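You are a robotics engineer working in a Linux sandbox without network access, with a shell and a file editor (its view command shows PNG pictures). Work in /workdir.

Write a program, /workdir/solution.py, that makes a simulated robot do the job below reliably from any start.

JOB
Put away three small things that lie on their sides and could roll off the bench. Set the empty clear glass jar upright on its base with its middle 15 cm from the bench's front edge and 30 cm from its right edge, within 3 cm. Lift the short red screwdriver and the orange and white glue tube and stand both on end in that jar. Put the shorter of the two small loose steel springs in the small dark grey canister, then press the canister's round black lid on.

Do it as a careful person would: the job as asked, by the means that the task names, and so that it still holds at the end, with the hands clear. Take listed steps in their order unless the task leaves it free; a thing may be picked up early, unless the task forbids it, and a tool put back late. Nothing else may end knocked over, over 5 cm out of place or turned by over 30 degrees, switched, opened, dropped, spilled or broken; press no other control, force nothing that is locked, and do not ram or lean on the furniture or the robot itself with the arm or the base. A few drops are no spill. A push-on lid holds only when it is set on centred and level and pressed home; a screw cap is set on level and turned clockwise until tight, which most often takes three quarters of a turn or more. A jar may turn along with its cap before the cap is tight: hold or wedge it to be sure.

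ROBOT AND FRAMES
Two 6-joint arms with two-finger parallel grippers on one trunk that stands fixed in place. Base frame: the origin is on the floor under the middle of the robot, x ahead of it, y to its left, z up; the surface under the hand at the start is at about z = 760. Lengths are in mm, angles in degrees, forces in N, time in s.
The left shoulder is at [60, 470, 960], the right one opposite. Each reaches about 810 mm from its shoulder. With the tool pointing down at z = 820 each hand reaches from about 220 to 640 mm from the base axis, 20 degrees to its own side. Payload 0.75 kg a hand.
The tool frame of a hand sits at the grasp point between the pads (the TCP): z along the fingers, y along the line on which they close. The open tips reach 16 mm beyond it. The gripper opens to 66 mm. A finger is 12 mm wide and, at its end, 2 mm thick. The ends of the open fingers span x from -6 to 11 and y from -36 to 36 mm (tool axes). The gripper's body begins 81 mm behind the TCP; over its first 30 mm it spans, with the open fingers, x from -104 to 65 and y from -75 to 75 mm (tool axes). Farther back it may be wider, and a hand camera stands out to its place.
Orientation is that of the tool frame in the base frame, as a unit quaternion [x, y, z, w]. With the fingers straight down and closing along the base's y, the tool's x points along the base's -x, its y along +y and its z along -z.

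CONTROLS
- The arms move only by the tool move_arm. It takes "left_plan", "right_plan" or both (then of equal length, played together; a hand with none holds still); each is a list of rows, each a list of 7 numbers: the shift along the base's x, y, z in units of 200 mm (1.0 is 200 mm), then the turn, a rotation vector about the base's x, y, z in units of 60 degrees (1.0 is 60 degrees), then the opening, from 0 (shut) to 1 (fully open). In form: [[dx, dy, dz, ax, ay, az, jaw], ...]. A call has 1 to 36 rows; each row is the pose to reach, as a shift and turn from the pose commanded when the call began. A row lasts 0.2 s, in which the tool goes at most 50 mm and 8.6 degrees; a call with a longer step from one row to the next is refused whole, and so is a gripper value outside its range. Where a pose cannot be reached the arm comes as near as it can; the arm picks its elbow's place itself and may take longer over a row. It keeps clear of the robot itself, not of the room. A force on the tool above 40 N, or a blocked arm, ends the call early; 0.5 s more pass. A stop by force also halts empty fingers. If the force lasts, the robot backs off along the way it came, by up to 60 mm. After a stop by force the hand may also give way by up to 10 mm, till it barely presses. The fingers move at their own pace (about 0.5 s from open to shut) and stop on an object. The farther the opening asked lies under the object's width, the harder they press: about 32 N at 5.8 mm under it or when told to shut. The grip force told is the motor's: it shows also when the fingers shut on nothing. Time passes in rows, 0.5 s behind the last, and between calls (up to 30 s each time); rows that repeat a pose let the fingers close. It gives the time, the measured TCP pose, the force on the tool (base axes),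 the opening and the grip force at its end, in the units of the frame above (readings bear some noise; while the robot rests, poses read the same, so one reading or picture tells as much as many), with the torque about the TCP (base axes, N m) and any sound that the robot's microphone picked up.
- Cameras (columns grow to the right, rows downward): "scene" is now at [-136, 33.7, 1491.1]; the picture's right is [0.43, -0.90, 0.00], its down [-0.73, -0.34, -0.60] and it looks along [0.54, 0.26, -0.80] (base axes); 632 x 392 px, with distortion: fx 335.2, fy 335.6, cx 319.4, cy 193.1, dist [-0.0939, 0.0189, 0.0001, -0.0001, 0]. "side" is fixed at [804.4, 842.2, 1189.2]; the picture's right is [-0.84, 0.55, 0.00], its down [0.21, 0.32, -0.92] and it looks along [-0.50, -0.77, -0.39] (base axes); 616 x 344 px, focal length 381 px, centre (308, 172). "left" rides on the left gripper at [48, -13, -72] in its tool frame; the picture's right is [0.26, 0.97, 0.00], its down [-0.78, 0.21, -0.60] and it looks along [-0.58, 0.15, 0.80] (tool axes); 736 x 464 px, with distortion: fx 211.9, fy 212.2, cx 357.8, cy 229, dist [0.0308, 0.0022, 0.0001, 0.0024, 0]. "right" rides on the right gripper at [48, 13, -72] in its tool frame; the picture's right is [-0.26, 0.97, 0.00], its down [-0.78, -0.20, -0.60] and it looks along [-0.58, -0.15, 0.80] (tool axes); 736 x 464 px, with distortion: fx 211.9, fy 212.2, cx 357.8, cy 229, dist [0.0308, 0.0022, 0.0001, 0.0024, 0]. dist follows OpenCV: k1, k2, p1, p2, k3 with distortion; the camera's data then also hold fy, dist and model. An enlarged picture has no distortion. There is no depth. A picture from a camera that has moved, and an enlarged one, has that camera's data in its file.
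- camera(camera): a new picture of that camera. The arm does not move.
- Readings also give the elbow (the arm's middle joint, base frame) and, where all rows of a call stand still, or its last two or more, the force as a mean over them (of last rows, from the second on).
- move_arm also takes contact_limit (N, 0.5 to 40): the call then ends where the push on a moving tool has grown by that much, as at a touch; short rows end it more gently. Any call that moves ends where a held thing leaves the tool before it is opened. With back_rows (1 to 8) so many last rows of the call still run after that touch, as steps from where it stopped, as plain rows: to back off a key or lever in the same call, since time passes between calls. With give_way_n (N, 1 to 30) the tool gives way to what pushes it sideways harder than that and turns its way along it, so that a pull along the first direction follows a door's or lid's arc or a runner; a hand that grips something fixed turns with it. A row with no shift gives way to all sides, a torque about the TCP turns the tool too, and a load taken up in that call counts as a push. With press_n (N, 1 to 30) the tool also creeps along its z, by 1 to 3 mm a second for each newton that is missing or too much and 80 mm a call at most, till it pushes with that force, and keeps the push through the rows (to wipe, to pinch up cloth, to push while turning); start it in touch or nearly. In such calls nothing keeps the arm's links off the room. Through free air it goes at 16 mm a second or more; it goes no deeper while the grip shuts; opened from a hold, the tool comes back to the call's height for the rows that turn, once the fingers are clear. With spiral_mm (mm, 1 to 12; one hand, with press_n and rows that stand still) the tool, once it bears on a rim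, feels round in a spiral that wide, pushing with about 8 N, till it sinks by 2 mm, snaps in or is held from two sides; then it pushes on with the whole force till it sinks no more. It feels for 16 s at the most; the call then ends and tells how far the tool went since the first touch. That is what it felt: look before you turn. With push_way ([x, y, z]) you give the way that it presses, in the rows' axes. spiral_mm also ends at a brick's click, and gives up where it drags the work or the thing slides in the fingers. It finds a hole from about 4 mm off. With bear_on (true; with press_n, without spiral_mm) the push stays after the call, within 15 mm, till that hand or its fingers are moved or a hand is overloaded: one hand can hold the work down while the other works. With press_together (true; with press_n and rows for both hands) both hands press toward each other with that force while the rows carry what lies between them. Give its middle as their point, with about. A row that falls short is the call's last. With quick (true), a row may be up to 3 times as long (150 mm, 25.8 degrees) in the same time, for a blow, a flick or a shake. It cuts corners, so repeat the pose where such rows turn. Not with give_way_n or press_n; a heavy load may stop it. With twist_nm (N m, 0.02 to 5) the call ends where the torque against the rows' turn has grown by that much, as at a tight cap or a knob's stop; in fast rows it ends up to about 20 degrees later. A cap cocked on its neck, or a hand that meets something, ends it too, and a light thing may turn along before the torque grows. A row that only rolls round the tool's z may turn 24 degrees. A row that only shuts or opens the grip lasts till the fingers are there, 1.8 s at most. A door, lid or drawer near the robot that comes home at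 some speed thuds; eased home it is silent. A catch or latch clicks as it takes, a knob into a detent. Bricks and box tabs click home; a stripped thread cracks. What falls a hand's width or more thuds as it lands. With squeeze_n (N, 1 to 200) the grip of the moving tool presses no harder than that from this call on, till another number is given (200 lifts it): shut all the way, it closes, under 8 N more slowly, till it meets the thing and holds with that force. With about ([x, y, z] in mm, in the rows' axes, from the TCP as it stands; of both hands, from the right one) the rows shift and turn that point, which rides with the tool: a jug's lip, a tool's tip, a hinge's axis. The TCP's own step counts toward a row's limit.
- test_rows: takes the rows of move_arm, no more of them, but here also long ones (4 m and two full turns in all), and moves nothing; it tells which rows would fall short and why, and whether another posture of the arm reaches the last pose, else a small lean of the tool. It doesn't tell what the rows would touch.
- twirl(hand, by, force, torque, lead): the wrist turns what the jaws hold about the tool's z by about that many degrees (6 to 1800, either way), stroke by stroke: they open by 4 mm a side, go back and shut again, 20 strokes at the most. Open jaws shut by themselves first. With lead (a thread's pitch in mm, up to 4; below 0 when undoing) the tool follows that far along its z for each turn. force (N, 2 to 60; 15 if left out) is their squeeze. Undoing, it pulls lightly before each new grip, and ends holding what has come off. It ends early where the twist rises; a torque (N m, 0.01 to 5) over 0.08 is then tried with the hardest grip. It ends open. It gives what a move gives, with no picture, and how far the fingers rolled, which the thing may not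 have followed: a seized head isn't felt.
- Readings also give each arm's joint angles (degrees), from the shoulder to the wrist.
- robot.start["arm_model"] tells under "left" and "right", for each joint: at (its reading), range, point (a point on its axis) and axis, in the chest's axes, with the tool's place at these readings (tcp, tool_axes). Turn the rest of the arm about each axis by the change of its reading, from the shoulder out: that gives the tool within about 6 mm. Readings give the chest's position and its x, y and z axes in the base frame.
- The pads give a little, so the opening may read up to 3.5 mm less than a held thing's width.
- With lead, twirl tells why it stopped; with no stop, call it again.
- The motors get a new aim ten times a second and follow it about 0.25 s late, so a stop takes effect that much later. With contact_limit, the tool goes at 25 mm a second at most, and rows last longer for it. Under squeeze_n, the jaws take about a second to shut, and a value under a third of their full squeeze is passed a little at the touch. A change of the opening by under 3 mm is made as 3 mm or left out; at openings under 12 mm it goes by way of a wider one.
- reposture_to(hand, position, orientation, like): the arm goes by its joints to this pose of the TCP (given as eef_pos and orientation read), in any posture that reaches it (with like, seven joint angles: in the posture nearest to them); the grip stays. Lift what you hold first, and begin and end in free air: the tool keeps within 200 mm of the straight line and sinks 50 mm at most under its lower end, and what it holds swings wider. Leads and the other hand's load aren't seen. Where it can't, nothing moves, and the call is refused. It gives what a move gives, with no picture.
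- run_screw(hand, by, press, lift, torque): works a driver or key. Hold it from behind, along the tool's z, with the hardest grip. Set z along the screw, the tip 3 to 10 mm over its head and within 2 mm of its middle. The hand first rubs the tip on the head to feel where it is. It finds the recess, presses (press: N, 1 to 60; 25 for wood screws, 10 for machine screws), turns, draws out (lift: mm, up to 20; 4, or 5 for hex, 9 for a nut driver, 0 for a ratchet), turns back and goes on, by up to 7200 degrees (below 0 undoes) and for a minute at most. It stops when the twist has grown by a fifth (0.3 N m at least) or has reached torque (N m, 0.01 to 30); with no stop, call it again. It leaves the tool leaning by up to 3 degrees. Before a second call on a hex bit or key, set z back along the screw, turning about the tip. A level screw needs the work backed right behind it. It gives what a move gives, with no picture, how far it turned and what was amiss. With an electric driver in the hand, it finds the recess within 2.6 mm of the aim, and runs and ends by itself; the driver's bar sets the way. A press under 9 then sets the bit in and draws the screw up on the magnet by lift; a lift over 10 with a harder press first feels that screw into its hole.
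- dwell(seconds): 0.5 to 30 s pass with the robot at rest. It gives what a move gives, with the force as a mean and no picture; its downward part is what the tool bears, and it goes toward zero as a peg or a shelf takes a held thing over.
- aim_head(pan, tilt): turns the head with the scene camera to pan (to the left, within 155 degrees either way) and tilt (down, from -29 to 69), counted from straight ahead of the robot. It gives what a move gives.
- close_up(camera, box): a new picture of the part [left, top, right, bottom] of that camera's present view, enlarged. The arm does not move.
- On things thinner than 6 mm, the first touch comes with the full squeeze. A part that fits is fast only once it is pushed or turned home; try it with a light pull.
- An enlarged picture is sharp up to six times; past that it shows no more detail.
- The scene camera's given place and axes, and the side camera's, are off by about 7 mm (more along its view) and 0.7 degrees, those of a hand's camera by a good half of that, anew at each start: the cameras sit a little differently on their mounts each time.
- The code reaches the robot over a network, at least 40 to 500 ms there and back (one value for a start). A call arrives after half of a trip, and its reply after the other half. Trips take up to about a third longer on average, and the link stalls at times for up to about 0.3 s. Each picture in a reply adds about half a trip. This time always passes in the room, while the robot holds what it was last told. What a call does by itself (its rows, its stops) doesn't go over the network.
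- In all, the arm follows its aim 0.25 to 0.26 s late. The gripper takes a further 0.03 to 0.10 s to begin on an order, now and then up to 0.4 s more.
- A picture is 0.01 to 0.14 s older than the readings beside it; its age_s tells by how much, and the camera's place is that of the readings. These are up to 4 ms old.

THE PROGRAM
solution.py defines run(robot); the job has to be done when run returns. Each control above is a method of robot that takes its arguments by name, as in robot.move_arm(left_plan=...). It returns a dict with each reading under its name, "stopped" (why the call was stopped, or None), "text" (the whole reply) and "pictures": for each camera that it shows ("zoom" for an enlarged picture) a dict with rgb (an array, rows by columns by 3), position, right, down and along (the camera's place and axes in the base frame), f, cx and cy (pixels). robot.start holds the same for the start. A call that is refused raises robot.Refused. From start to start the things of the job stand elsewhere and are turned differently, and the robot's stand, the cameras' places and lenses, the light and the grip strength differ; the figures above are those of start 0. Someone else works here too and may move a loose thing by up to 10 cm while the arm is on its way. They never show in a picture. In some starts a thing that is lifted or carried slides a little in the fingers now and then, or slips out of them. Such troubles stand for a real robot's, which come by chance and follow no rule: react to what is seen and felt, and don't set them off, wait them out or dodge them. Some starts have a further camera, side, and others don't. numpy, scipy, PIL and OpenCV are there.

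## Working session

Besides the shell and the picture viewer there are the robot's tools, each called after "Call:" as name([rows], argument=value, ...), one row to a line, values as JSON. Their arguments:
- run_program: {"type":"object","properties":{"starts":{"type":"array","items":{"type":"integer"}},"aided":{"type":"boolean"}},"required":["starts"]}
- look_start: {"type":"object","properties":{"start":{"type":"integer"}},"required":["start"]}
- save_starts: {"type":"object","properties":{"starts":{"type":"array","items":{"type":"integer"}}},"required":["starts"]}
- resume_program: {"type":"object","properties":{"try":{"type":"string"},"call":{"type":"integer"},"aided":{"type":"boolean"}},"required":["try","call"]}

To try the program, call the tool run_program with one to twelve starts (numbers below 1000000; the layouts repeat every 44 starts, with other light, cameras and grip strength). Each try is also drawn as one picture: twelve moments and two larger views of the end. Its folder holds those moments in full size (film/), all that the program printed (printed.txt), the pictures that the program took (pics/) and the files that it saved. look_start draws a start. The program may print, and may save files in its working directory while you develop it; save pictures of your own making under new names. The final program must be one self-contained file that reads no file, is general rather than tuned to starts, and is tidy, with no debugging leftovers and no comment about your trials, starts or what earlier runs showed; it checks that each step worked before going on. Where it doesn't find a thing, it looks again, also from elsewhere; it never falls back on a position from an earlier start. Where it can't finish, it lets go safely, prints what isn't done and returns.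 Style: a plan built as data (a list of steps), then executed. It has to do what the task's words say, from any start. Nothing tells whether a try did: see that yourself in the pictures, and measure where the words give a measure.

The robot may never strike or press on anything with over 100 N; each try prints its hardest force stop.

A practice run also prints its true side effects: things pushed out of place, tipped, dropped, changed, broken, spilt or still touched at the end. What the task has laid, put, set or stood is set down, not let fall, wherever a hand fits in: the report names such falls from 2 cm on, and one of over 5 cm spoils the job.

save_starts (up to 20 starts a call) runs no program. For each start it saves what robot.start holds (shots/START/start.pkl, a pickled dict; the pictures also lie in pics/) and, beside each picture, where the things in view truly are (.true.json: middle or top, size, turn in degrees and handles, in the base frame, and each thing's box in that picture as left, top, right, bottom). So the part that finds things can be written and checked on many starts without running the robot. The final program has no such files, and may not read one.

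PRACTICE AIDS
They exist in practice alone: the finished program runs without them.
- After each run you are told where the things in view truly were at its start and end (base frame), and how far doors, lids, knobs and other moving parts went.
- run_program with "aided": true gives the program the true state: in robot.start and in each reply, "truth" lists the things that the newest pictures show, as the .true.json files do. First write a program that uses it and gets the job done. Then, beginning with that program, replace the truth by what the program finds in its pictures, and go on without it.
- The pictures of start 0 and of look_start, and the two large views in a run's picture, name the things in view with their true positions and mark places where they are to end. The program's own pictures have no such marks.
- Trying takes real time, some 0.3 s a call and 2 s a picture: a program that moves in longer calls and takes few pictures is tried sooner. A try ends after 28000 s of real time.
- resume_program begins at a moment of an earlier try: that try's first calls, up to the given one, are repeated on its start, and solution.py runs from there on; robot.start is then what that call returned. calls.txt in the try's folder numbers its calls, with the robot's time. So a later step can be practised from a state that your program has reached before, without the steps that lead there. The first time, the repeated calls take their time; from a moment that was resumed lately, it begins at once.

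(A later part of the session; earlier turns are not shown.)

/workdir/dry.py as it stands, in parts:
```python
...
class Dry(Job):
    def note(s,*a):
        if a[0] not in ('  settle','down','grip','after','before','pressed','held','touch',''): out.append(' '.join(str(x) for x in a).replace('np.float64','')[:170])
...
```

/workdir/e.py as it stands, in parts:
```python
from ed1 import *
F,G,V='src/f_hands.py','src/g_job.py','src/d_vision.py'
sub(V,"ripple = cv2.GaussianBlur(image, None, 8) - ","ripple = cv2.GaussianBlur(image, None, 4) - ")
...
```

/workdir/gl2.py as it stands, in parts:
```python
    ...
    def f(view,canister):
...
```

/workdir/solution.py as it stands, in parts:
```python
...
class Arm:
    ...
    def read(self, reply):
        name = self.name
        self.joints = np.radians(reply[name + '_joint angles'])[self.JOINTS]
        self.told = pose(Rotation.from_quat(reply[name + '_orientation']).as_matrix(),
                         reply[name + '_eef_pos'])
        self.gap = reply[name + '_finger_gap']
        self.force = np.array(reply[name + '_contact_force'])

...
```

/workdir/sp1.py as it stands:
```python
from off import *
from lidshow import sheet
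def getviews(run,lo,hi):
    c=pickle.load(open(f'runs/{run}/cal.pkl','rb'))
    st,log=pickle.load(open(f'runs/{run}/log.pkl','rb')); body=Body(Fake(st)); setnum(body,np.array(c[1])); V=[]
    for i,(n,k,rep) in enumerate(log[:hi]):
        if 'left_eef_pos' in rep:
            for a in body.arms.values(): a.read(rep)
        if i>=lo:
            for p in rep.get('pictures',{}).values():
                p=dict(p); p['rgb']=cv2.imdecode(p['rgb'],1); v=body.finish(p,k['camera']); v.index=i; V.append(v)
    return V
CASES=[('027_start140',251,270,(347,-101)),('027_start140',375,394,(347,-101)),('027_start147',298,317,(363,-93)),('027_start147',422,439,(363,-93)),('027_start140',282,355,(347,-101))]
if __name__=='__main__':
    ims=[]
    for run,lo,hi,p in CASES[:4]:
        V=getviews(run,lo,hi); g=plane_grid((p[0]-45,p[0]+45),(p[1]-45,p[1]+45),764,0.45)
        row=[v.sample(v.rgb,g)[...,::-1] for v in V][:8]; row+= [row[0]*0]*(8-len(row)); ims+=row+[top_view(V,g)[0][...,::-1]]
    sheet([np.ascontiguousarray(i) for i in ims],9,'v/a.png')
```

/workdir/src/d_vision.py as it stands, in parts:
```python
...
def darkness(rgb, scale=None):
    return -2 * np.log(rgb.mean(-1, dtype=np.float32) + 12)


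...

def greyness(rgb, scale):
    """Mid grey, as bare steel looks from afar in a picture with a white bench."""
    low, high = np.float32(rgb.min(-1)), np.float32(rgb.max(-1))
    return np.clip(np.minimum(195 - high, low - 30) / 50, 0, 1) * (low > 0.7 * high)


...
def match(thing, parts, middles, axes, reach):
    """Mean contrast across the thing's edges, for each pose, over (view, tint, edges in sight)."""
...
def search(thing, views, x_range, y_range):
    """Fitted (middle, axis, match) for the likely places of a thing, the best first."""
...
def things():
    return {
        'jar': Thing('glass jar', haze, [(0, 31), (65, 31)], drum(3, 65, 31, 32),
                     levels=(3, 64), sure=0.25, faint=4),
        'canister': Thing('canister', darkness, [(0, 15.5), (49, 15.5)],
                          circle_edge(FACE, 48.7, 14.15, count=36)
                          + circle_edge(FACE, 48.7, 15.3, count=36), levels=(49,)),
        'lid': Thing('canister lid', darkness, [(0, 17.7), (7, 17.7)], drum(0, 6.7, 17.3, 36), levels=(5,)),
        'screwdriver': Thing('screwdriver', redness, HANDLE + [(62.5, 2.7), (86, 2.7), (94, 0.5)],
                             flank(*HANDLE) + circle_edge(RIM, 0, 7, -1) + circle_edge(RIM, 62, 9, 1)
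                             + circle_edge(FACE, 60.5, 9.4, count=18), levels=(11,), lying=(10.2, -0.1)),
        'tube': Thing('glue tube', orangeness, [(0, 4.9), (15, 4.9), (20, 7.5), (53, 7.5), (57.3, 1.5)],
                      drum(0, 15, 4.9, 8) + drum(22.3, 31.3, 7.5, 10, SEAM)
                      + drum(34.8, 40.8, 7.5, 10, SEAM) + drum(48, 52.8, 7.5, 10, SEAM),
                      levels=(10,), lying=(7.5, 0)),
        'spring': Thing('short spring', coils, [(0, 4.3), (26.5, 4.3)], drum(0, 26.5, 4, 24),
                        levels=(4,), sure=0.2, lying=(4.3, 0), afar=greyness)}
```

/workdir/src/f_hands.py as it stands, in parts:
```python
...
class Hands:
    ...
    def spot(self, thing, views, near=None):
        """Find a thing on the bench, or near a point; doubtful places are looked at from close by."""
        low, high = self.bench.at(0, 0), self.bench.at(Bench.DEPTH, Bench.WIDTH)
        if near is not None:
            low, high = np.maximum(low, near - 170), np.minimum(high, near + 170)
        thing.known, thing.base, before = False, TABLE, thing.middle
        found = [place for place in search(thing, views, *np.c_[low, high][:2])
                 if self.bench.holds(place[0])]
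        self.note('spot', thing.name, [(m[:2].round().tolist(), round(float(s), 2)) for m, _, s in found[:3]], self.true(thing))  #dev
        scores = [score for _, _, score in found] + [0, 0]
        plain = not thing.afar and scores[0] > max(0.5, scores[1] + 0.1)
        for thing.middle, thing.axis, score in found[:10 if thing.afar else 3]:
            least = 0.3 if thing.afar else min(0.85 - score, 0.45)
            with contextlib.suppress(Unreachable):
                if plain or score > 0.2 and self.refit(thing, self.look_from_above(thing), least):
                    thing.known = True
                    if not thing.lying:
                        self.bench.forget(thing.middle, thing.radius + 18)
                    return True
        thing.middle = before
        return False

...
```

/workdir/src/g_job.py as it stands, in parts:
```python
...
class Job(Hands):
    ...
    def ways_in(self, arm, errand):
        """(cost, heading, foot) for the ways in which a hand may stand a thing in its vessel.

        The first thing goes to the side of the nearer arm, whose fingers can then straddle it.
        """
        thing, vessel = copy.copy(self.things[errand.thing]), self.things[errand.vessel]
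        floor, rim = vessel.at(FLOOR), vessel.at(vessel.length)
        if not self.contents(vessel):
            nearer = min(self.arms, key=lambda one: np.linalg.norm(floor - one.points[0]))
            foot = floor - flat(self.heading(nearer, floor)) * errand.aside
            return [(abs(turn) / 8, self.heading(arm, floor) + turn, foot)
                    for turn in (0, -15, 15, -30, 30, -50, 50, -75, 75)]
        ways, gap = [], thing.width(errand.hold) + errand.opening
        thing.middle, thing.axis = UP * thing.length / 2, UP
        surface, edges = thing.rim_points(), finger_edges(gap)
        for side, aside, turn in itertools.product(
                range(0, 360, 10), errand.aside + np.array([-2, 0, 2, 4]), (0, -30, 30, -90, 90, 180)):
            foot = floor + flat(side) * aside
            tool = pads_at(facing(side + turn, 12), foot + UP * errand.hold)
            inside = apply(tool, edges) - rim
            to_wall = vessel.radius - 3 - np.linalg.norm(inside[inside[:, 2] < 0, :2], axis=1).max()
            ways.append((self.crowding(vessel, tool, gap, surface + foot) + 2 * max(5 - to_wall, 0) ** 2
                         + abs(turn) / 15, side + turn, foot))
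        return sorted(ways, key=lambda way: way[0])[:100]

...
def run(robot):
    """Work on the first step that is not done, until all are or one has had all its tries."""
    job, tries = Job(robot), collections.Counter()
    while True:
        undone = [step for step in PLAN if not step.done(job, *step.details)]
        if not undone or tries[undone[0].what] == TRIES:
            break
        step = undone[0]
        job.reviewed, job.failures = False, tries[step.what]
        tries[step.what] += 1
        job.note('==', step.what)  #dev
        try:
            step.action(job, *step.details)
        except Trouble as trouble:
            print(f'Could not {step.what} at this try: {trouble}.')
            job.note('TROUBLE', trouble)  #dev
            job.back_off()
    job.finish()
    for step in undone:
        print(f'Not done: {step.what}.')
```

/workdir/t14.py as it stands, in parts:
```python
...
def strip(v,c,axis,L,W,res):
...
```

```bash
cd /workdir && export OMP_NUM_THREADS=1 && cat > sp2.py <<'EOF'
from sp1 import *
def contrast(rgb, scale):
    image = darkness(rgb)
    return 2*np.abs(image - cv2.medianBlur(np.uint8(np.clip(rgb.mean(-1),0,255)), 2*int(max(10*scale,2))+1).astype(np.float32).__add__(12).__pow__(1).__rtruediv__(1).__pow__(2).__class__(0) ) if 0 else 3*np.abs(image - darkness(cv2.medianBlur(np.ascontiguousarray(np.uint8(rgb)), 2*int(max(12*scale,2))+1)))
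def shade(rgb, scale): return 2*darkness(rgb)
def rough(rgb, scale):
    image = darkness(rgb)
    return 6*cv2.GaussianBlur(np.abs(image - darkness(cv2.medianBlur(np.ascontiguousarray(np.uint8(rgb)), 2*int(max(12*scale,2))+1))),None,max(0.8*scale,0.3))
for run,lo,hi,p in CASES:
    V=getviews(run,lo,hi)
    for name,t in (('grey',greyness),('dark',darkness),('shade',shade),('contrast',contrast),('rough',rough)):
        s=things()['spring']; s.afar=t
        F=search(s,V,(p[0]-170,p[0]+170),(-200,p[1]+170))
        rank=[(k,round(float(f[2]),2)) for k,f in enumerate(F) if np.hypot(*(f[0][:2]-p))<14]
        print(run,lo,name,len(V),rank,[round(float(f[2]),2) for f in F[:4]])
EOF
time python3 sp2.py
```

```text
027_start140 251 grey 8 [(20, 0.12)] [0.38, 0.24, 0.22, 0.22]
027_start140 251 dark 8 [(8, 0.36)] [0.79, 0.56, 0.48, 0.42]
027_start140 251 shade 8 [(6, 0.46)] [0.84, 0.7, 0.61, 0.53]
027_start140 251 contrast 8 [(2, 0.59)] [0.91, 0.7, 0.59, 0.56]
027_start140 251 rough 8 [(2, 0.8)] [0.95, 0.84, 0.8, 0.7]
027_start140 375 grey 8 [(30, 0.09)] [0.27, 0.23, 0.22, 0.21]
027_start140 375 dark 8 [(5, 0.44)] [0.85, 0.54, 0.54, 0.53]
027_start140 375 shade 8 [(4, 0.55)] [0.95, 0.62, 0.61, 0.58]
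027_start140 375 contrast 8 [(2, 0.6)] [0.68, 0.64, 0.6, 0.46]
027_start140 375 rough 8 [(1, 0.71)] [0.72, 0.71, 0.7, 0.68]
027_start147 298 grey 8 [(6, 0.19)] [0.26, 0.26, 0.22, 0.21]
027_start147 298 dark 8 [(6, 0.44)] [0.84, 0.51, 0.48, 0.47]
027_start147 298 shade 8 [(4, 0.56)] [0.87, 0.62, 0.62, 0.58]
027_start147 298 contrast 8 [(5, 0.48)] [0.95, 0.87, 0.58, 0.53]
027_start147 298 rough 8 [(5, 0.59)] [0.96, 0.68, 0.6, 0.6]
027_start147 422 grey 8 [(4, 0.21)] [0.29, 0.29, 0.28, 0.22]
027_start147 422 dark 8 [(5, 0.37)] [0.8, 0.49, 0.48, 0.46]
027_start147 422 shade 8 [(4, 0.5)] [0.83, 0.61, 0.58, 0.52]
027_start147 422 contrast 8 [(2, 0.53)] [0.81, 0.61, 0.53, 0.49]
027_start147 422 rough 8 [(2, 0.63)] [0.98, 0.68, 0.63, 0.6]
027_start140 282 grey 37 [(7, 0.18)] [0.24, 0.24, 0.24, 0.23]
027_start140 282 dark 37 [(3, 0.47)] [0.58, 0.55, 0.55, 0.47]
027_start140 282 shade 37 [(4, 0.57)] [0.92, 0.66, 0.65, 0.64]
027_start140 282 contrast 37 [(1, 0.65)] [0.69, 0.65, 0.53, 0.44]
027_start140 282 rough 37 [(1, 0.75)] [0.78, 0.75, 0.68, 0.53]
real	1m28.510s
user	1m27.373s
sys	0m0.426s
```

```bash
cd /workdir && export OMP_NUM_THREADS=1 && grep -h "spot short spring" runs/028_*/notes.txt | cut -c1-200; cat > sp3.py <<'EOF'
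from sp1 import *
import sys
def rough(rgb, scale):
    image = darkness(rgb)
    return 6*cv2.GaussianBlur(np.abs(image - darkness(cv2.medianBlur(np.ascontiguousarray(np.uint8(rgb)), 2*int(max(12*scale,2))+1))),None,max(0.8*scale,0.3))
def both(rgb,scale): return 0.5*np.minimum(rough(rgb,scale)/3,1)+0.5*greyness(rgb,scale)
def lightrough(rgb,scale):
    low, high = np.float32(rgb.min(-1)), np.float32(rgb.max(-1))
    image = darkness(rgb)
    return 6*cv2.GaussianBlur((low>0.6*high)*(high>45)*np.minimum(np.abs(image - darkness(cv2.medianBlur(np.ascontiguousarray(np.uint8(rgb)), 2*int(max(12*scale,2))+1))),0.6),None,max(0.8*scale,0.3))
T=(('grey',greyness),('rough',rough),('both',both),('light',lightrough))
if __name__=='__main__':
    C=[(f'028_start{s}',0,80,p) for s,p in ((148,(586,354)),(149,(586,305)),(152,(636,304)),(157,(586,305)))] if sys.argv[1]=='a' else CASES
    for run,lo,hi,p in C:
        V=getviews(run,lo,hi); V=[v for v in V][:38]
        for name,t in T:
            s=things()['spring']; s.afar=t
            F=search(s,V,*(((215,780),(-195,600)) if len(V)>10 else ((p[0]-170,p[0]+170),(-200,p[1]+170))))
            rank=[(k,round(float(f[2]),2)) for k,f in enumerate(F) if np.hypot(*(f[0][:2]-p))<14]
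            print(run,lo,name,len(V),rank,[round(float(f[2]),2) for f in F[:4]],flush=True)
EOF
(python3 sp3.py a > v/sa.txt &  python3 sp3.py b > v/sb.txt; wait); cat v/sa.txt v/sb.txt
```

```text
310 spot short spring [([596.0, 358.0], 0.65), ([626.0, 306.0], 0.54), ([610.0, 353.0], 0.37)] [586.0, 354.0, 764.0] tilt 90
238 spot short spring [([582.0, 308.0], 0.45), ([299.0, 367.0], 0.42), ([714.0, 338.0], 0.39)] [586.0, 305.0, 764.0] tilt 90
242 spot short spring [([591.0, 302.0], 0.49), ([621.0, 250.0], 0.48), ([615.0, 265.0], 0.42)] [586.0, 304.0, 764.0] tilt 90
246 spot short spring [([590.0, 304.0], 0.45), ([619.0, 249.0], 0.43), ([507.0, 439.0], 0.38)] [586.0, 304.0, 764.0] tilt 90
273 spot short spring [([633.0, 304.0], 0.57), ([538.0, 421.0], 0.51), ([360.0, 377.0], 0.45)] [636.0, 304.0, 764.0] tilt 90
237 spot short spring [([589.0, 301.0], 0.48), ([722.0, 331.0], 0.36), ([327.0, 379.0], 0.36)] [586.0, 304.0, 764.0] tilt 90
263 spot short spring [([583.0, 306.0], 0.57), ([603.0, 282.0], 0.41), ([610.0, 264.0], 0.4)] [586.0, 305.0, 764.0] tilt 90
265 spot short spring [([581.0, 355.0], 0.61), ([610.0, 306.0], 0.52), ([332.0, 437.0], 0.41)] [586.0, 354.0, 764.0] tilt 90
251 spot short spring [([639.0, 300.0], 0.62), ([664.0, 259.0], 0.49), ([372.0, 376.0], 0.43)] [636.0, 305.0, 764.0] tilt 90
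255 spot short spring [([614.0, 260.0], 0.48), ([587.0, 306.0], 0.47), ([506.0, 442.0], 0.37)] [586.0, 305.0, 764.0] tilt 90
275 spot short spring [([588.0, 306.0], 0.65), ([617.0, 256.0], 0.52), ([316.0, 376.0], 0.41)] [586.0, 304.0, 764.0] tilt 90
236 spot short spring [([585.0, 307.0], 0.61), ([615.0, 256.0], 0.51), ([315.0, 378.0], 0.45)] [586.0, 305.0, 764.0] tilt 90
028_start148 0 grey 37 [(0, 0.64)] [0.64, 0.55, 0.45, 0.43]
028_start148 0 rough 37 [(0, 0.99)] [0.99, 0.91, 0.9, 0.83]
028_start148 0 both 37 [(0, 0.69)] [0.69, 0.57, 0.48, 0.46]
028_start148 0 light 37 [(0, 0.94)] [0.94, 0.83, 0.69, 0.68]
028_start149 0 grey 37 [(0, 0.46), (7, 0.27)] [0.46, 0.41, 0.41, 0.38]
028_start149 0 rough 37 [(0, 1.02)] [1.02, 1.0, 0.9, 0.88]
028_start149 0 both 37 [(0, 0.56), (15, 0.28)] [0.56, 0.47, 0.42, 0.42]
028_start149 0 light 37 [(0, 0.86)] [0.86, 0.72, 0.68, 0.67]
028_start152 0 grey 37 [(0, 0.57), (5, 0.35)] [0.57, 0.51, 0.47, 0.4]
028_start152 0 rough 37 [(2, 0.96)] [0.97, 0.97, 0.96, 0.91]
028_start152 0 both 37 [(0, 0.63), (11, 0.36)] [0.63, 0.54, 0.47, 0.46]
028_start152 0 light 37 [(0, 0.88)] [0.88, 0.82, 0.71, 0.69]
028_start157 0 grey 37 [(0, 0.52)] [0.52, 0.44, 0.37, 0.36]
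028_start157 0 rough 37 [(1, 0.97)] [1.0, 0.97, 0.94, 0.89]
028_start157 0 both 37 [(0, 0.58)] [0.58, 0.47, 0.46, 0.39]
028_start157 0 light 37 [(0, 0.82)] [0.82, 0.7, 0.64, 0.63]
027_start140 251 grey 8 [(20, 0.12)] [0.38, 0.24, 0.22, 0.22]
027_start140 251 rough 8 [(2, 0.8)] [0.95, 0.84, 0.8, 0.7]
027_start140 251 both 8 [(11, 0.14), (29, 0.07)] [0.4, 0.38, 0.31, 0.26]
027_start140 251 light 8 [(3, 0.5)] [0.65, 0.61, 0.51, 0.5]
027_start140 375 grey 8 [(30, 0.09)] [0.27, 0.23, 0.22, 0.21]
027_start140 375 rough 8 [(1, 0.71)] [0.72, 0.71, 0.7, 0.68]
027_start140 375 both 8 [(7, 0.17)] [0.29, 0.26, 0.26, 0.23]
027_start140 375 light 8 [(2, 0.51)] [0.53, 0.52, 0.51, 0.46]
027_start147 298 grey 8 [(6, 0.19)] [0.26, 0.26, 0.22, 0.21]
027_start147 298 rough 8 [(5, 0.59)] [0.96, 0.68, 0.6, 0.6]
027_start147 298 both 8 [(0, 0.35)] [0.35, 0.28, 0.19, 0.16]
027_start147 298 light 8 [(0, 0.53)] [0.53, 0.39, 0.39, 0.37]
027_start147 422 grey 8 [(4, 0.21)] [0.29, 0.29, 0.28, 0.22]
027_start147 422 rough 8 [(2, 0.63)] [0.98, 0.68, 0.63, 0.6]
027_start147 422 both 8 [(1, 0.3)] [0.33, 0.3, 0.27, 0.25]
027_start147 422 light 8 [(0, 0.57)] [0.57, 0.4, 0.39, 0.38]
027_start140 282 grey 37 [] [0.48, 0.41, 0.41, 0.36]
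027_start140 282 rough 37 [(7, 0.74)] [0.98, 0.96, 0.89, 0.86]
027_start140 282 both 37 [(13, 0.28)] [0.53, 0.46, 0.44, 0.43]
027_start140 282 light 37 [(10, 0.55)] [0.77, 0.69, 0.69, 0.66]
```

```bash
cd /workdir && export OMP_NUM_THREADS=1 && cat > sp4.py <<'EOF'
from sp3 import *
import glob,re
def steel(rgb, scale):
    """Greys that stand out from what lies round them, as bare steel does from afar."""
    ground = cv2.medianBlur(rgb, 2 * int(max(12 * scale, 2)) + 1)
    grey = (rgb.min(-1) > 0.6 * rgb.max(-1)) & (rgb.max(-1) > 45)
    contrast = np.minimum(np.abs(darkness(rgb) - darkness(ground)), 0.6)
    return 6 * cv2.GaussianBlur(grey * contrast, None, max(0.8 * scale, 0.3))
runs=sorted(glob.glob('runs/028_*')+glob.glob('runs/025_*')+glob.glob('runs/024_*'))[int(sys.argv[1])::2]
for r in runs:
    run=r[5:]
    l=[l for l in open(r+'/notes.txt') if 'spot short spring' in l][0]
    p=eval(re.findall(r'\[[-\d., ]+\] tilt',l)[0][:-5])[:2]
    V=getviews(run,0,80)[:37]
    out=[]
    for name,t in (('grey',greyness),('steel',steel)):
        s=things()['spring']; s.afar=t
        F=search(s,V,(p[0]-376,p[0]+194),(p[1]-504,p[1]+296))
        rank=[(k,round(float(f[2]),2),round(float(np.hypot(*(f[0][:2]-p))),1)) for k,f in enumerate(F) if np.hypot(*(f[0][:2]-p))<14]
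        out.append((name,rank[:1],[round(float(f[2]),2) for f in F[:3]]))
    print(run,out,flush=True)
EOF
(python3 sp4.py 0 > v/sa.txt &  python3 sp4.py 1 > v/sb.txt; wait); cat v/sa.txt v/sb.txt
```

```text
024_start124 [('grey', [(0, 0.65, 5.6)], [0.65, 0.49, 0.45]), ('steel', [(0, 0.94, 5.2)], [0.94, 0.78, 0.78])]
024_start126 [('grey', [(0, 0.67, 8.2)], [0.67, 0.51, 0.41]), ('steel', [(0, 0.95, 8.2)], [0.95, 0.79, 0.73])]
024_start128 [('grey', [(0, 0.6, 3.1)], [0.6, 0.43, 0.38]), ('steel', [(0, 0.9, 3.3)], [0.9, 0.81, 0.7])]
024_start130 [('grey', [(0, 0.62, 11.0)], [0.62, 0.51, 0.41]), ('steel', [(0, 0.91, 10.9)], [0.91, 0.79, 0.75])]
024_start132 [('grey', [(0, 0.52, 9.5)], [0.52, 0.45, 0.36]), ('steel', [(0, 0.87, 9.0)], [0.87, 0.7, 0.62])]
024_start134 [('grey', [(0, 0.55, 2.9)], [0.55, 0.43, 0.42]), ('steel', [(0, 0.85, 3.2)], [0.85, 0.82, 0.78])]
025_start136 [('grey', [(0, 0.49, 1.9)], [0.49, 0.38, 0.37]), ('steel', [(1, 0.79, 2.9)], [0.81, 0.79, 0.64])]
025_start138 [('grey', [(0, 0.53, 5.9)], [0.53, 0.44, 0.4]), ('steel', [(0, 0.88, 5.9)], [0.88, 0.78, 0.74])]
025_start140 [('grey', [(0, 0.53, 9.1)], [0.53, 0.4, 0.37]), ('steel', [(0, 0.88, 9.3)], [0.88, 0.82, 0.75])]
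025_start142 [('grey', [(0, 0.64, 7.4)], [0.64, 0.48, 0.35]), ('steel', [(0, 0.93, 7.6)], [0.93, 0.77, 0.7])]
025_start144 [('grey', [(0, 0.57, 8.4)], [0.57, 0.45, 0.41]), ('steel', [(0, 0.89, 7.9)], [0.89, 0.77, 0.68])]
025_start146 [('grey', [(0, 0.57, 5.1)], [0.57, 0.45, 0.36]), ('steel', [(0, 0.89, 5.1)], [0.89, 0.8, 0.65])]
028_start148 [('grey', [(0, 0.65, 10.9)], [0.65, 0.55, 0.43]), ('steel', [(0, 0.94, 10.6)], [0.94, 0.83, 0.68])]
028_start150 [('grey', [(0, 0.51, 5.3)], [0.51, 0.49, 0.44]), ('steel', [(0, 0.83, 5.9)], [0.83, 0.73, 0.72])]
028_start152 [('grey', [(0, 0.57, 3.2)], [0.57, 0.41, 0.38]), ('steel', [(0, 0.88, 4.0)], [0.88, 0.74, 0.69])]
028_start154 [('grey', [(0, 0.56, 3.2)], [0.56, 0.5, 0.41]), ('steel', [(0, 0.91, 3.5)], [0.91, 0.78, 0.66])]
028_start156 [('grey', [(0, 0.63, 6.4)], [0.63, 0.49, 0.43]), ('steel', [(0, 0.9, 6.2)], [0.9, 0.85, 0.72])]
028_start158 [('grey', [(0, 0.64, 3.0)], [0.64, 0.52, 0.44]), ('steel', [(0, 0.89, 2.7)], [0.89, 0.77, 0.67])]
024_start125 [('grey', [(0, 0.61, 8.1)], [0.61, 0.53, 0.42]), ('steel', [(0, 0.89, 8.6)], [0.89, 0.81, 0.7])]
024_start127 [('grey', [(0, 0.53, 6.5)], [0.53, 0.47, 0.4]), ('steel', [(0, 0.89, 6.1)], [0.89, 0.76, 0.74])]
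024_start129 [('grey', [(0, 0.59, 7.4)], [0.59, 0.52, 0.37]), ('steel', [(0, 0.9, 6.7)], [0.9, 0.81, 0.73])]
024_start131 [('grey', [(0, 0.66, 10.7)], [0.66, 0.48, 0.47]), ('steel', [(0, 0.93, 10.2)], [0.93, 0.76, 0.74])]
024_start133 [('grey', [(0, 0.58, 7.1)], [0.58, 0.46, 0.45]), ('steel', [(0, 0.92, 7.1)], [0.92, 0.77, 0.73])]
024_start135 [('grey', [(0, 0.57, 2.9)], [0.57, 0.48, 0.46]), ('steel', [(0, 0.91, 1.6)], [0.91, 0.79, 0.67])]
025_start137 [('grey', [(0, 0.56, 7.4)], [0.56, 0.37, 0.34]), ('steel', [(0, 0.9, 7.4)], [0.9, 0.79, 0.73])]
025_start139 [('grey', [(0, 0.66, 5.2)], [0.66, 0.51, 0.46]), ('steel', [(0, 0.94, 5.1)], [0.94, 0.78, 0.74])]
025_start141 [('grey', [(0, 0.56, 7.3)], [0.56, 0.51, 0.46]), ('steel', [(0, 0.89, 6.9)], [0.89, 0.77, 0.65])]
025_start143 [('grey', [(0, 0.59, 6.4)], [0.59, 0.51, 0.47]), ('steel', [(0, 0.89, 6.2)], [0.89, 0.78, 0.65])]
025_start145 [('grey', [(0, 0.54, 3.0)], [0.54, 0.44, 0.38]), ('steel', [(0, 0.9, 3.3)], [0.9, 0.78, 0.72])]
025_start147 [('grey', [(0, 0.49, 3.1)], [0.49, 0.49, 0.42]), ('steel', [(0, 0.81, 3.8)], [0.81, 0.76, 0.69])]
028_start149 [('grey', [(0, 0.46, 5.4)], [0.46, 0.41, 0.4]), ('steel', [(0, 0.86, 5.6)], [0.86, 0.72, 0.68])]
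028_start151 [('grey', [(0, 0.49, 3.5)], [0.49, 0.48, 0.42]), ('steel', [(0, 0.8, 2.3)], [0.8, 0.72, 0.67])]
028_start153 [('grey', [(0, 0.48, 4.3)], [0.48, 0.41, 0.36]), ('steel', [(0, 0.87, 3.7)], [0.87, 0.76, 0.63])]
028_start155 [('grey', [(0, 0.62, 5.0)], [0.62, 0.5, 0.4]), ('steel', [(0, 0.92, 5.1)], [0.92, 0.81, 0.76])]
028_start157 [('grey', [(0, 0.52, 0.9)], [0.52, 0.49, 0.39]), ('steel', [(0, 0.83, 1.0)], [0.83, 0.73, 0.63])]
028_start159 [('grey', [(0, 0.61, 2.3)], [0.61, 0.51, 0.41]), ('steel', [(0, 0.88, 2.5)], [0.88, 0.79, 0.72])]
```

```bash
cd /workdir && export OMP_NUM_THREADS=1 && cp -r src src_028 && cat ed1.py && python3 - <<'EOF'
import re
def sub(f,a,b):
    s=open('src/'+f).read(); assert s.count(a)==1,(f,a,s.count(a)); open('src/'+f,'w').write(s.replace(a,b))
sub('d_vision.py','''def greyness(rgb, scale):
    """Mid grey, as bare steel looks from afar in a picture with a white bench."""
    low, high = np.float32(rgb.min(-1)), np.float32(rgb.max(-1))
    return np.clip(np.minimum(195 - high, low - 30) / 50, 0, 1) * (low > 0.7 * high)
''','''def steel(rgb, scale):
    """Greys that stand out from what lies round them, as bare steel does from afar."""
    ground = cv2.medianBlur(rgb, 2 * int(np.clip(12 * scale, 2, 50)) + 1)
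    grey = (rgb.min(-1) > 0.6 * rgb.max(-1)) & (rgb.max(-1) > 45)
    contrast = np.minimum(np.abs(darkness(rgb) - darkness(ground)), 0.6)
    return 6 * cv2.GaussianBlur(grey * contrast, None, max(0.8 * scale, 0.3))
''')
sub('d_vision.py','afar=greyness','afar=steel')
sub('g_job.py',"np.linalg.norm(inside[inside[:, 2] < 0, :2], axis=1).max()","np.linalg.norm(inside[inside[:, 2] < 0, :2], axis=1).max(initial=0)")
sub('f_hands.py','''        if near is not None:
            low, high =''','''        if near is not None:
            near = np.clip(near, low, high)
            low, high =''')
sub('g_job.py','''        except Trouble as trouble:
''','''        except Exception as trouble:  # whatever went wrong, the hands have to get clear
            job.note('TRACE', '' if isinstance(trouble, Trouble) else _tb.format_exc())  #dev
''')
EOF
python3 build.py final && wc solution.py && awk 'length>100{c++} length>110{print FILENAME": "FNR": "length} END{print c}' solution.py; python3 -m pyflakes solution.py 2>&1 | head; cat dry.py
```

```text
import re
def sub(path, old, new, count=1):
    s=open(path).read()
    assert s.count(old)>=1, (path, old[:60])
    assert count!=1 or s.count(old)==1, (path, s.count(old), old[:60])
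    open(path,'w').write(s.replace(old,new))
def between(path, a, b, new):
    s=open(path).read(); i=s.index(a); j=s.index(b,i)
    open(path,'w').write(s[:i]+new+s[j:])
  2067  11843 100000 solution.py
solution.py: 1740: 116
solution.py: 1794: 115
solution.py: 1984: 116
62
python3.13: No module named pyflakes
# kinematic dry run: ideal robot, things where the layout has them
exec(open('off.py').read())
exec(open('devwrap.py').read().split('def _angles')[1].join(['def _angles','']));Hands.check_still_there=lambda *a:None
from tab import truth
s=int(sys.argv[1]); body,views=load(f'014_start{s}'); V=[v for v in views if v.index<76 and (v.zoom or v.camera!='scene')]; B=Bench(V); T0=truth(s)
N={'jar':'glass jar','canister':'canister','lid':'canister lid','screwdriver':'short screwdriver','tube':'glue tube','spring':'short spring'}
sh=np.array(T0['workbench end']['top'])-[300,0,760]; B.forget(np.array(T0["canister"]["centre"]),35); B.forget(np.array(T0["glass jar"]["centre"]),49); B.forget(sh+[320,-110,760],36)
class Dry(Job):
    def note(s,*a):
        if a[0] not in ('  settle','down','grip','after','before','pressed','held','touch',''): out.append(' '.join(str(x) for x in a).replace('np.float64','')[:170])
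    def true(s,t): return ''
    def refit(s,*a): return True
    def inspect(s,*a): pass
    def see_inside(s,v,a,t):
        t.known,t.vessel=True,v
        if v.name=='canister': t.middle=v.at(18)
        return True
    def pictures(s,*a): return [None]
    def grip(s,arm,thing,w,f,**k): arm.gap=w; arm.load=Load(thing,arm.pose)
def go(arm,*targets,stride=40,**k):
    path=body.route(arm,targets,stride); arm.told,arm.joints=path[-1]
    for t,j in path:
        if arm.room(j)<10: out.append(f'!! room {arm.name} {np.degrees(j).round()}'); break
def jaws(arm,g,**k): arm.gap=g
def press(*a,**k): body.sounds="snap"; return 0
body.call=lambda *a,**k:None; body.go=go; body.jaws=jaws; body.zoom=lambda *a:None; body.press=press; body.push=press; glint=lambda *a:1; body.reply={'text':'','stopped':None}
def setup(lay):
    T=truth(lay)
    J=Dry(Fake(body.robot.start)); J.body=body; J.arms=list(body.arms.values()); J.bench=B
    for a in J.arms: a.load=None; go(a,PARK[a.name])
    for n,hd,c in (('jar',0,None),('canister',0,None),('lid',0,[320,-110]),('screwdriver',7,[584,402]),('tube',-68,[587,441]),('spring',21,[586,304])):
        c=T[N[n]]['centre'][:2] if c is None else c+sh[:2]; t=J.things[n]; t.middle,t.axis=t.resting(c[0],c[1],np.radians(hd)); t.known=True
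    return J
if __name__=='__main__':
  for lay in map(int,sys.argv[2:] or [s]):
    out=[]; t=time.time(); J=setup(lay)
    try:
        for a in J.arms: J.feel_bench(a)
        for st in PLAN[1:]: t1=time.time(); st.action(J,*st.details); out.append(f'== {st.what} {st.done(J,*st.details)} {time.time()-t1:.0f}s')
        J.finish()
    except Trouble as e: out.append('TROUBLE '+str(e))
    print(lay,round(time.time()-t),'s:','\n'.join(out))
```

```bash
cd /workdir && cat > lint.py <<'EOF'
import ast,re,collections
src=open('solution.py').read(); tree=ast.parse(src)
words=collections.Counter(re.findall(r'[A-Za-z_][A-Za-z_0-9]*',src))
for n in ast.walk(tree):
    if isinstance(n,(ast.FunctionDef,ast.ClassDef)) and words[n.name]<2: print('unused def',n.name)
    if isinstance(n,ast.FunctionDef):
        st=collections.Counter(); ld=collections.Counter()
        for m in ast.walk(n):
            if isinstance(m,ast.Name): (st if isinstance(m.ctx,ast.Store) else ld)[m.id]+=1
        for a in n.args.args:
            if a.arg not in ld and a.arg!='self': print('unused arg',n.name,a.arg)
        for k in st:
            if k not in ld and k!='_': print('unused var',n.name,k)
for n in tree.body:
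    if isinstance(n,ast.Assign):
        for t in ast.walk(n.targets[0]):
            if isinstance(t,ast.Name) and words[t.id]<2: print('unused const',t.id)
at=collections.defaultdict(set)
for n in ast.walk(tree):
    if isinstance(n,ast.Attribute): at[n.attr].add(type(n.ctx).__name__)
print('attrs only stored',[k for k,v in at.items() if v=={'Store'}])
for n in ast.walk(tree):
    if isinstance(n,ast.FunctionDef) and n.args.defaults:
        print(n.name,[a.arg for a in n.args.args[-len(n.args.defaults):]],end='; ')
EOF
python3 lint.py; echo; grep -n -E "note|truth|open\(|pickle|#dev|print" solution.py; awk 'length>100{print FNR": "$0}' solution.py
```

```text
unused arg darkness scale
unused arg haze scale
unused arg redness scale
unused arg orangeness scale
unused var choose at_goal
attrs only stored ['angle']
facing ['pitch', 'spin']; adjust ['touches']; darkness ['scale']; circle_edge ['outward', 'count']; drum ['kind']; fit ['scan']; guesses ['step']; __init__ ['joints']; sample ['smooth']; hide ['margin']; posture ['margin']; eye ['tool']; __init__ ['sure', 'lying', 'faint', 'afar']; at ['height']; upright ['tilt']; clearance ['but']; easiest ['limit']; settle ['within']; rise ['stride']; pictures ['radius']; refit ['least']; sight ['side']; look_from_above ['height', 'side']; spot ['near']; grip ['centred']; lay_down ['taker']; 
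2063:            print(f'Could not {step.what} at this try: {trouble}.')
2067:        print(f'Not done: {step.what}.')
215:             enters, leaves = np.where(rate < 0, share, 0).max(1), np.where(rate > 0, share, 1).min(1)
377:         self.lenses[camera] = self.finish(self.robot.camera(camera=camera)['pictures'][camera], camera)
600:                 effect[i, :, at:at + 8] = np.r_[axes.T, np.cross(axes, view.place - points).T] @ terms
609:         by_place = (np.eye(3) - sight[:, :, None] * sight[:, None]) * (weight / length)[:, None, None]
610:         by_number = np.concatenate([skew(seen) * weight[:, None, None], -by_place], 2) @ effect[which]
619:             tip = min(apply(arm.correction(joints) @ told, fingers(0)[0]), key=lambda point: point[2])
701:     """Adds up two measures of a colour: one that is met through glass or glare, and a strict one."""
756:     def __init__(self, name, tint, profile, edges, levels, sure=0.3, lying=None, faint=np.inf, afar=None):
849:     near = [m for m in itertools.product((0, -1, 1), repeat=len(numbers)) if np.count_nonzero(m) <= 2]
890:         weight = view.sees(grid) * (steep > 0.5) * steep ** 4 * np.minimum(view.scale(grid), 1.5) ** 2
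906:         layers.append(np.pad(cv2.GaussianBlur(thing.tint(colours, 1 / step), None, 0.8), pad, 'edge'))
914:         for layer, pair in itertools.product(layers, zip(*(np.round(ends / step).astype(int) + pad))):
957:                     for back, tilt in ((8, 0.4), (16, 0.6), (20, 0.85)) for aside in (-11, 0, 11)], 4)
964:     mean = lambda low, high: view.sample(image, middle + np.linspace(low, high, 9)[:, None] * axis).mean()
1022:         'lid': Thing('canister lid', darkness, [(0, 17.7), (7, 17.7)], drum(0, 6.7, 17.3, 36), levels=(5,)),
1024:                              flank(*HANDLE) + circle_edge(RIM, 0, 7, -1) + circle_edge(RIM, 62, 9, 1)
1025:                              + circle_edge(FACE, 60.5, 9.4, count=18), levels=(11,), lying=(10.2, -0.1)),
1026:         'tube': Thing('glue tube', orangeness, [(0, 4.9), (15, 4.9), (20, 7.5), (53, 7.5), (57.3, 1.5)],
1044:         image = ndimage.map_coordinates(light, [cells[..., 1], cells[..., 0]], order=1, mode='nearest')
1080:                 behind = self.grid + (self.grid - view.place) * height / (view.place[2] - TABLE - height)
1196:         return np.r_[fingers(arm.gap)[:, :4].reshape(-1, 3), arm.load.points() if arm.load else [PADS]]
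1199:         """(cost, point) for places on the front part of the bench with that much room round them."""
1203:                 for (back, _), point, room in zip(places, points, self.clearance(points)) if room > radius]
1322:         views = [self.body.zoom(camera, thing.middle, radius or thing.extent + 12) for camera in cameras]
1357:             options.append((self.sight(arm, thing, tool, side) + abs(turn) / 30 + higher / 20 + away / 200,
1364:         """Find a thing on the bench, or near a point; doubtful places are looked at from close by."""
1390:             options = [(pitch / 10 + 30 * bool(arm.load) + np.linalg.norm(point - arm.pose[:3, 3]) / 100,
1393:                        for tool in [pads_at(facing(self.heading(arm, point), pitch), point + [x, y, 200])]]
1403:         """Find a thing whose place is not known: round where it last was, then on the whole bench."""
1439:         """Bring the load over a vessel, look at both and return the pose that choose() then gives."""
1455:             if there and np.linalg.norm(difference(tool, last)[0]) < 14 and angle_between(tool, last) < 16:
1463:             points, _, edges = (item[0] for item in vessel.outline(vessel.middle[None], UP[None], view.place))
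1529:             middle, axis, score = max(map(fit_swung, (-60, -40, -20, 20, 40, 60)), key=lambda found: found[2])
1604:         goal, canister = self.bench.at(*JAR_PLACE, self.things['jar'].length / 2), self.things['canister']
1628:                 options.append((pitch / 5 + abs(first) / 10 + abs(last) / 10 + self.crowding(jar, start, 20),
1629:                                 [(arm, start), (arm, end), (arm, approach(start, 75))], (arm, start, end)))
1690:             depth = min((point[2] + (ends @ rotation[2]).min() - TABLE - 0.5) / -rotation[2, 2], 6.0)
1725:         """Set the load down as flat as can be on a bare spot, within easy reach of a taker if given."""
1740:             options.append((cost + abs(turn) / 15 + abs(roll) / 4 + abs(pitch - level) / 2 + 4 * drop, poses, tool))
1748:         thing.middle, thing.axis = thing.resting(*thing.middle[:2], np.radians(heading_of(thing.axis)))
1756:         """One hand picks the thing up; the other takes its upper end and lowers it into its vessel."""
1783:             return bool(self.easiest(self.grasps(arm, thing, errand.picks[0]), f'take the {thing.name}', 40))
1790:             direct = holder is self.other(arm) if holder else self.can_take(self.other(arm), thing, errand)
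1791:             for (cost, heading, foot), lean in itertools.product(self.ways_in(arm, errand), range(12, 46, 3)):
1794:                 options.append((cost + errand.stiff * (lean - 12) + 20 * (not direct), [(arm, tool)], (arm, lean)))
1798:         """Pass the load to the other hand, which takes its upper end at an angle of lean to its axis."""
1805:             return pads_at(facing(heading + 180, spread + tilt - 180 + slant), thing.at(errand.hold))
1813:             cost = abs(turn) / 8 + abs(share) / 4 + (height - 150 + abs(back - 140) + abs(left - 210)) / 30
1835:         return sum(2 * max(5 - thing.distance(points).min(), 0) ** 2 for thing in self.contents(vessel))
1853:                 range(0, 360, 10), errand.aside + np.array([-2, 0, 2, 4]), (0, -30, 30, -90, 90, 180)):
1857:             to_wall = vessel.radius - 3 - np.linalg.norm(inside[inside[:, 2] < 0, :2], axis=1).max(initial=0)
1858:             ways.append((self.crowding(vessel, tool, gap, surface + foot) + 2 * max(5 - to_wall, 0) ** 2
1873:             for (cost, heading, foot), tilt in itertools.product(self.ways_in(arm, errand), (0, 5, 10)):
1876:                 options.append((cost + 4 * tilt + angle_between(tool, arm.pose) / 30, [(arm, tool)], tool))
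1900:         """Whether all of these things are in a vessel; what doesn't show is sought from other sides."""
1911:                 side = unit(UP + 0.3 * unit((vessel.middle - self.body.eye(arm.name).place) * [1, 1, 0]))
1932:             return self.easiest([(angle_between(tool, arm.pose) / 15, [(arm, tool)], tool) for tool in tools],
1972:         """Take the lid by its sides with a hand that also reaches the canister; returns that hand."""
1977:             corner = FINGER[0, 1] * (UP * np.sin(lean) + flat(heading) * np.cos(lean) * min(pitch / 25, 1))
1984:                 start, end = holding(arm, lid.at(0), first, pitch), holding(arm, canister.at(LID_SEAT), last, pitch)
1986:                 options.append((pitch / 3 + abs(first) / 10 + abs(last) / 10 + max(8 - near, 0) ** 2 / 2,
2014:                 if not arm.load and np.linalg.norm(arm.pose[:3, 3] - self.other(arm).pose[:3, 3]) < 120:
```

```bash
cd /workdir && python3 - <<'EOF'
import glob,re,collections
S=collections.defaultdict(list)
for f in glob.glob('runs/02[458]_*/notes.txt'):
    step=''; pushed=False
    for l in open(f):
        if ' == ' in l: step=l.split('== ')[1].strip()[:22]
        if ' push ' in l: pushed=True
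        m=re.match(r'\d+ (refit|inspect|on end) ([a-z ]+) (-?[\d.]+) ',l)
        if m: S[m[1],m[2],('after' if pushed and step.startswith('press') else '')].append(float(m[3]))
for k,v in sorted(S.items()): v.sort(); print(k,len(v),v[:8],v[len(v)//2])
EOF
grep -h TROUBLE runs/02[2-58]_*/notes.txt | cut -d' ' -f3- | sort | uniq -c
```

```text
('inspect', 'canister lid', '') 38 [0.28, 0.3, 0.36, 0.38, 0.41, 0.46, 0.46, 0.48] 0.62
('inspect', 'canister lid', 'after') 9 [0.22, 0.26, 0.26, 0.26, 0.27, 0.28, 0.33, 0.36] 0.27
('inspect', 'glue tube', '') 147 [0.26, 0.32, 0.33, 0.33, 0.33, 0.33, 0.33, 0.34] 0.42
('inspect', 'screwdriver', '') 147 [0.27, 0.27, 0.29, 0.29, 0.3, 0.3, 0.31, 0.31] 0.42
('inspect', 'short spring', '') 146 [0.2, 0.22, 0.22, 0.23, 0.24, 0.24, 0.24, 0.25] 0.32
('on end', 'glue tube', '') 73 [0.16, 0.23, 0.25, 0.26, 0.26, 0.26, 0.27, 0.27] 0.33
('on end', 'screwdriver', '') 147 [0.26, 0.26, 0.27, 0.27, 0.27, 0.27, 0.27, 0.27] 0.35
('refit', 'canister', '') 112 [0.01, 0.24, 0.49, 0.5, 0.51, 0.53, 0.54, 0.54] 0.64
('refit', 'canister', 'after') 9 [0.42, 0.56, 0.58, 0.6, 0.61, 0.63, 0.65, 0.7] 0.61
('refit', 'canister lid', '') 72 [0.42, 0.44, 0.44, 0.46, 0.48, 0.49, 0.5, 0.5] 0.59
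('refit', 'canister lid', 'after') 36 [0.63, 0.65, 0.65, 0.66, 0.66, 0.66, 0.66, 0.66] 0.68
('refit', 'glass jar', '') 313 [0.02, 0.02, 0.07, 0.08, 0.08, 0.11, 0.12, 0.12] 0.56
('refit', 'glue tube', '') 150 [0.42, 0.42, 0.44, 0.45, 0.46, 0.47, 0.47, 0.48] 0.58
('refit', 'screwdriver', '') 92 [0.47, 0.48, 0.52, 0.52, 0.53, 0.53, 0.53, 0.53] 0.6
('refit', 'short spring', '') 117 [0.1, 0.31, 0.32, 0.32, 0.33, 0.33, 0.33, 0.33] 0.41
      1 not all stayed in the canister
      1 something is in the way of the left hand
      1 something is in the way of the right hand
      4 the fingers did not close on the glass jar
      3 the fingers did not get down beside the glue tube
      1 the glass jar slipped out of the fingers
      3 the glass jar was not found
      1 the jar has been moved
      5 the lid did not snap on
     10 the right hand has no free way
      1 the short spring was not found
```

```bash
cd /workdir && python3 - <<'EOF'
import glob,re,collections,numpy as np
T=[];F=[]
for f in glob.glob('runs/02[2-8]_*/notes.txt'):
    after=False
    for l in open(f):
        if 'spot short spring' in l: after=True
        if 'take the short spring' in l or 'reach into' in l: after=False
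        m=re.match(r'\d+ refit short spring (-?[\d.]+) .*vs truth (\[.*\])',l)
        if m and after:
            (T if np.linalg.norm(eval(m[2]))<16 else F).append(float(m[1]))
print(sorted(T)); print(sorted(F))
EOF
```

```text
[0.05, 0.17, 0.38, 0.4, 0.4, 0.4, 0.4, 0.4, 0.4, 0.4, 0.41, 0.41, 0.41, 0.41, 0.42, 0.42, 0.42, 0.42, 0.42, 0.42, 0.42, 0.42, 0.43, 0.43, 0.43, 0.43, 0.43, 0.44, 0.44, 0.44, 0.44, 0.44, 0.44, 0.44, 0.45, 0.45, 0.45, 0.45, 0.45, 0.45, 0.45, 0.45, 0.45, 0.45, 0.45, 0.45, 0.45, 0.45, 0.45, 0.45, 0.46, 0.46, 0.46, 0.46, 0.46, 0.46, 0.46, 0.46, 0.46, 0.46, 0.46, 0.46, 0.47, 0.47, 0.47, 0.47, 0.47, 0.47, 0.47, 0.47, 0.47, 0.47, 0.47, 0.48, 0.48, 0.48]
[0.02, 0.02, 0.02, 0.02, 0.03, 0.03, 0.03, 0.03, 0.03, 0.03, 0.03, 0.03, 0.04, 0.04, 0.04, 0.04, 0.05, 0.05, 0.05, 0.05, 0.05, 0.06, 0.06, 0.06, 0.06, 0.06, 0.06, 0.06, 0.07, 0.07, 0.07, 0.07, 0.07, 0.07, 0.07, 0.07, 0.07, 0.07, 0.07, 0.08, 0.08, 0.08, 0.08, 0.09, 0.09, 0.09, 0.09, 0.09, 0.09, 0.09, 0.1, 0.1, 0.1, 0.1, 0.1, 0.1, 0.1, 0.1, 0.1, 0.1, 0.1, 0.1, 0.11, 0.11, 0.11, 0.11, 0.11, 0.11, 0.11, 0.11, 0.11, 0.11, 0.11, 0.11, 0.11, 0.11, 0.11, 0.12, 0.12, 0.12, 0.12, 0.12, 0.12, 0.12, 0.12, 0.13, 0.13, 0.13, 0.13, 0.13, 0.13, 0.13, 0.13, 0.13, 0.14, 0.14, 0.14, 0.14, 0.14, 0.14, 0.14, 0.14, 0.14, 0.14, 0.15, 0.15, 0.15, 0.15, 0.16, 0.16, 0.16, 0.16, 0.16, 0.17, 0.17, 0.17, 0.17, 0.18, 0.18, 0.18, 0.18, 0.18, 0.19, 0.19, 0.19, 0.2, 0.2, 0.2, 0.21, 0.21, 0.22, 0.22, 0.23, 0.24, 0.24, 0.24, 0.35, 0.35, 0.39, 0.42]
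```

```bash
cd /workdir && python3 - <<'EOF'
import glob,re,collections,numpy as np
for f in sorted(glob.glob('runs/02[2-8]_*/notes.txt')):
    after=False; L=open(f).readlines()
    for i,l in enumerate(L):
        if 'spot short spring' in l: after=True
        if 'take the short spring' in l or 'reach into' in l: after=False
        m=re.match(r'\d+ refit short spring (-?[\d.]+) .*vs truth (\[.*\])',l)
        if m and after and ((np.linalg.norm(eval(m[2]))>=16) == (float(m[1])>0.3)):
            print(f,l[:130].strip(),'\n     ->',L[i+1][:110].strip())
EOF
```

```text
runs/022_start104/notes.txt 354 refit short spring 0.05 by [ 6.9 11.4  0. ] vs truth [-7.1, -5.4, -12.7] tilt 90/29 
     -> 354 look at the short spring cost 1.4 [('left', 'h-46 p0 r0', 46, 97)]
runs/027_start140/notes.txt 410 refit short spring 0.17 by [ 7.2 -3.   0. ] vs truth [-14.6, 5.8, 0.3] tilt 90/90 
     -> 410 look at the short spring cost 7.6 [('left', 'h-45 p0 r0', 27, 105)]
runs/027_start140/notes.txt 505 refit short spring 0.35 by [-1.4  1.7  0. ] vs truth [157.9, 326.0, 0.3] tilt 90/90 
     -> 505 look at the short spring cost 8.7 [('left', 'h3 p0 r0', 34, 104)]
runs/027_start140/notes.txt 629 refit short spring 0.42 by [-1.1  1.6  0. ] vs truth [158.2, 325.4, 0.3] tilt 90/90 
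     -> 629 look at the short spring cost 4.9 [('left', 'h-6 p0 r0', 47, 111)]
runs/027_start140/notes.txt 747 refit short spring 0.35 by [-0.3  1.   0. ] vs truth [159.1, 325.1, 0.3] tilt 90/90 
     -> 747 look at the short spring cost 8.9 [('left', 'h42 p0 r0', 50, 116)]
runs/027_start140/notes.txt 885 refit short spring 0.39 by [ 2.1 -1.3  0. ] vs truth [159.0, 325.0, 0.3] tilt 90/90 
     -> 885 TROUBLE the short spring was not found
```

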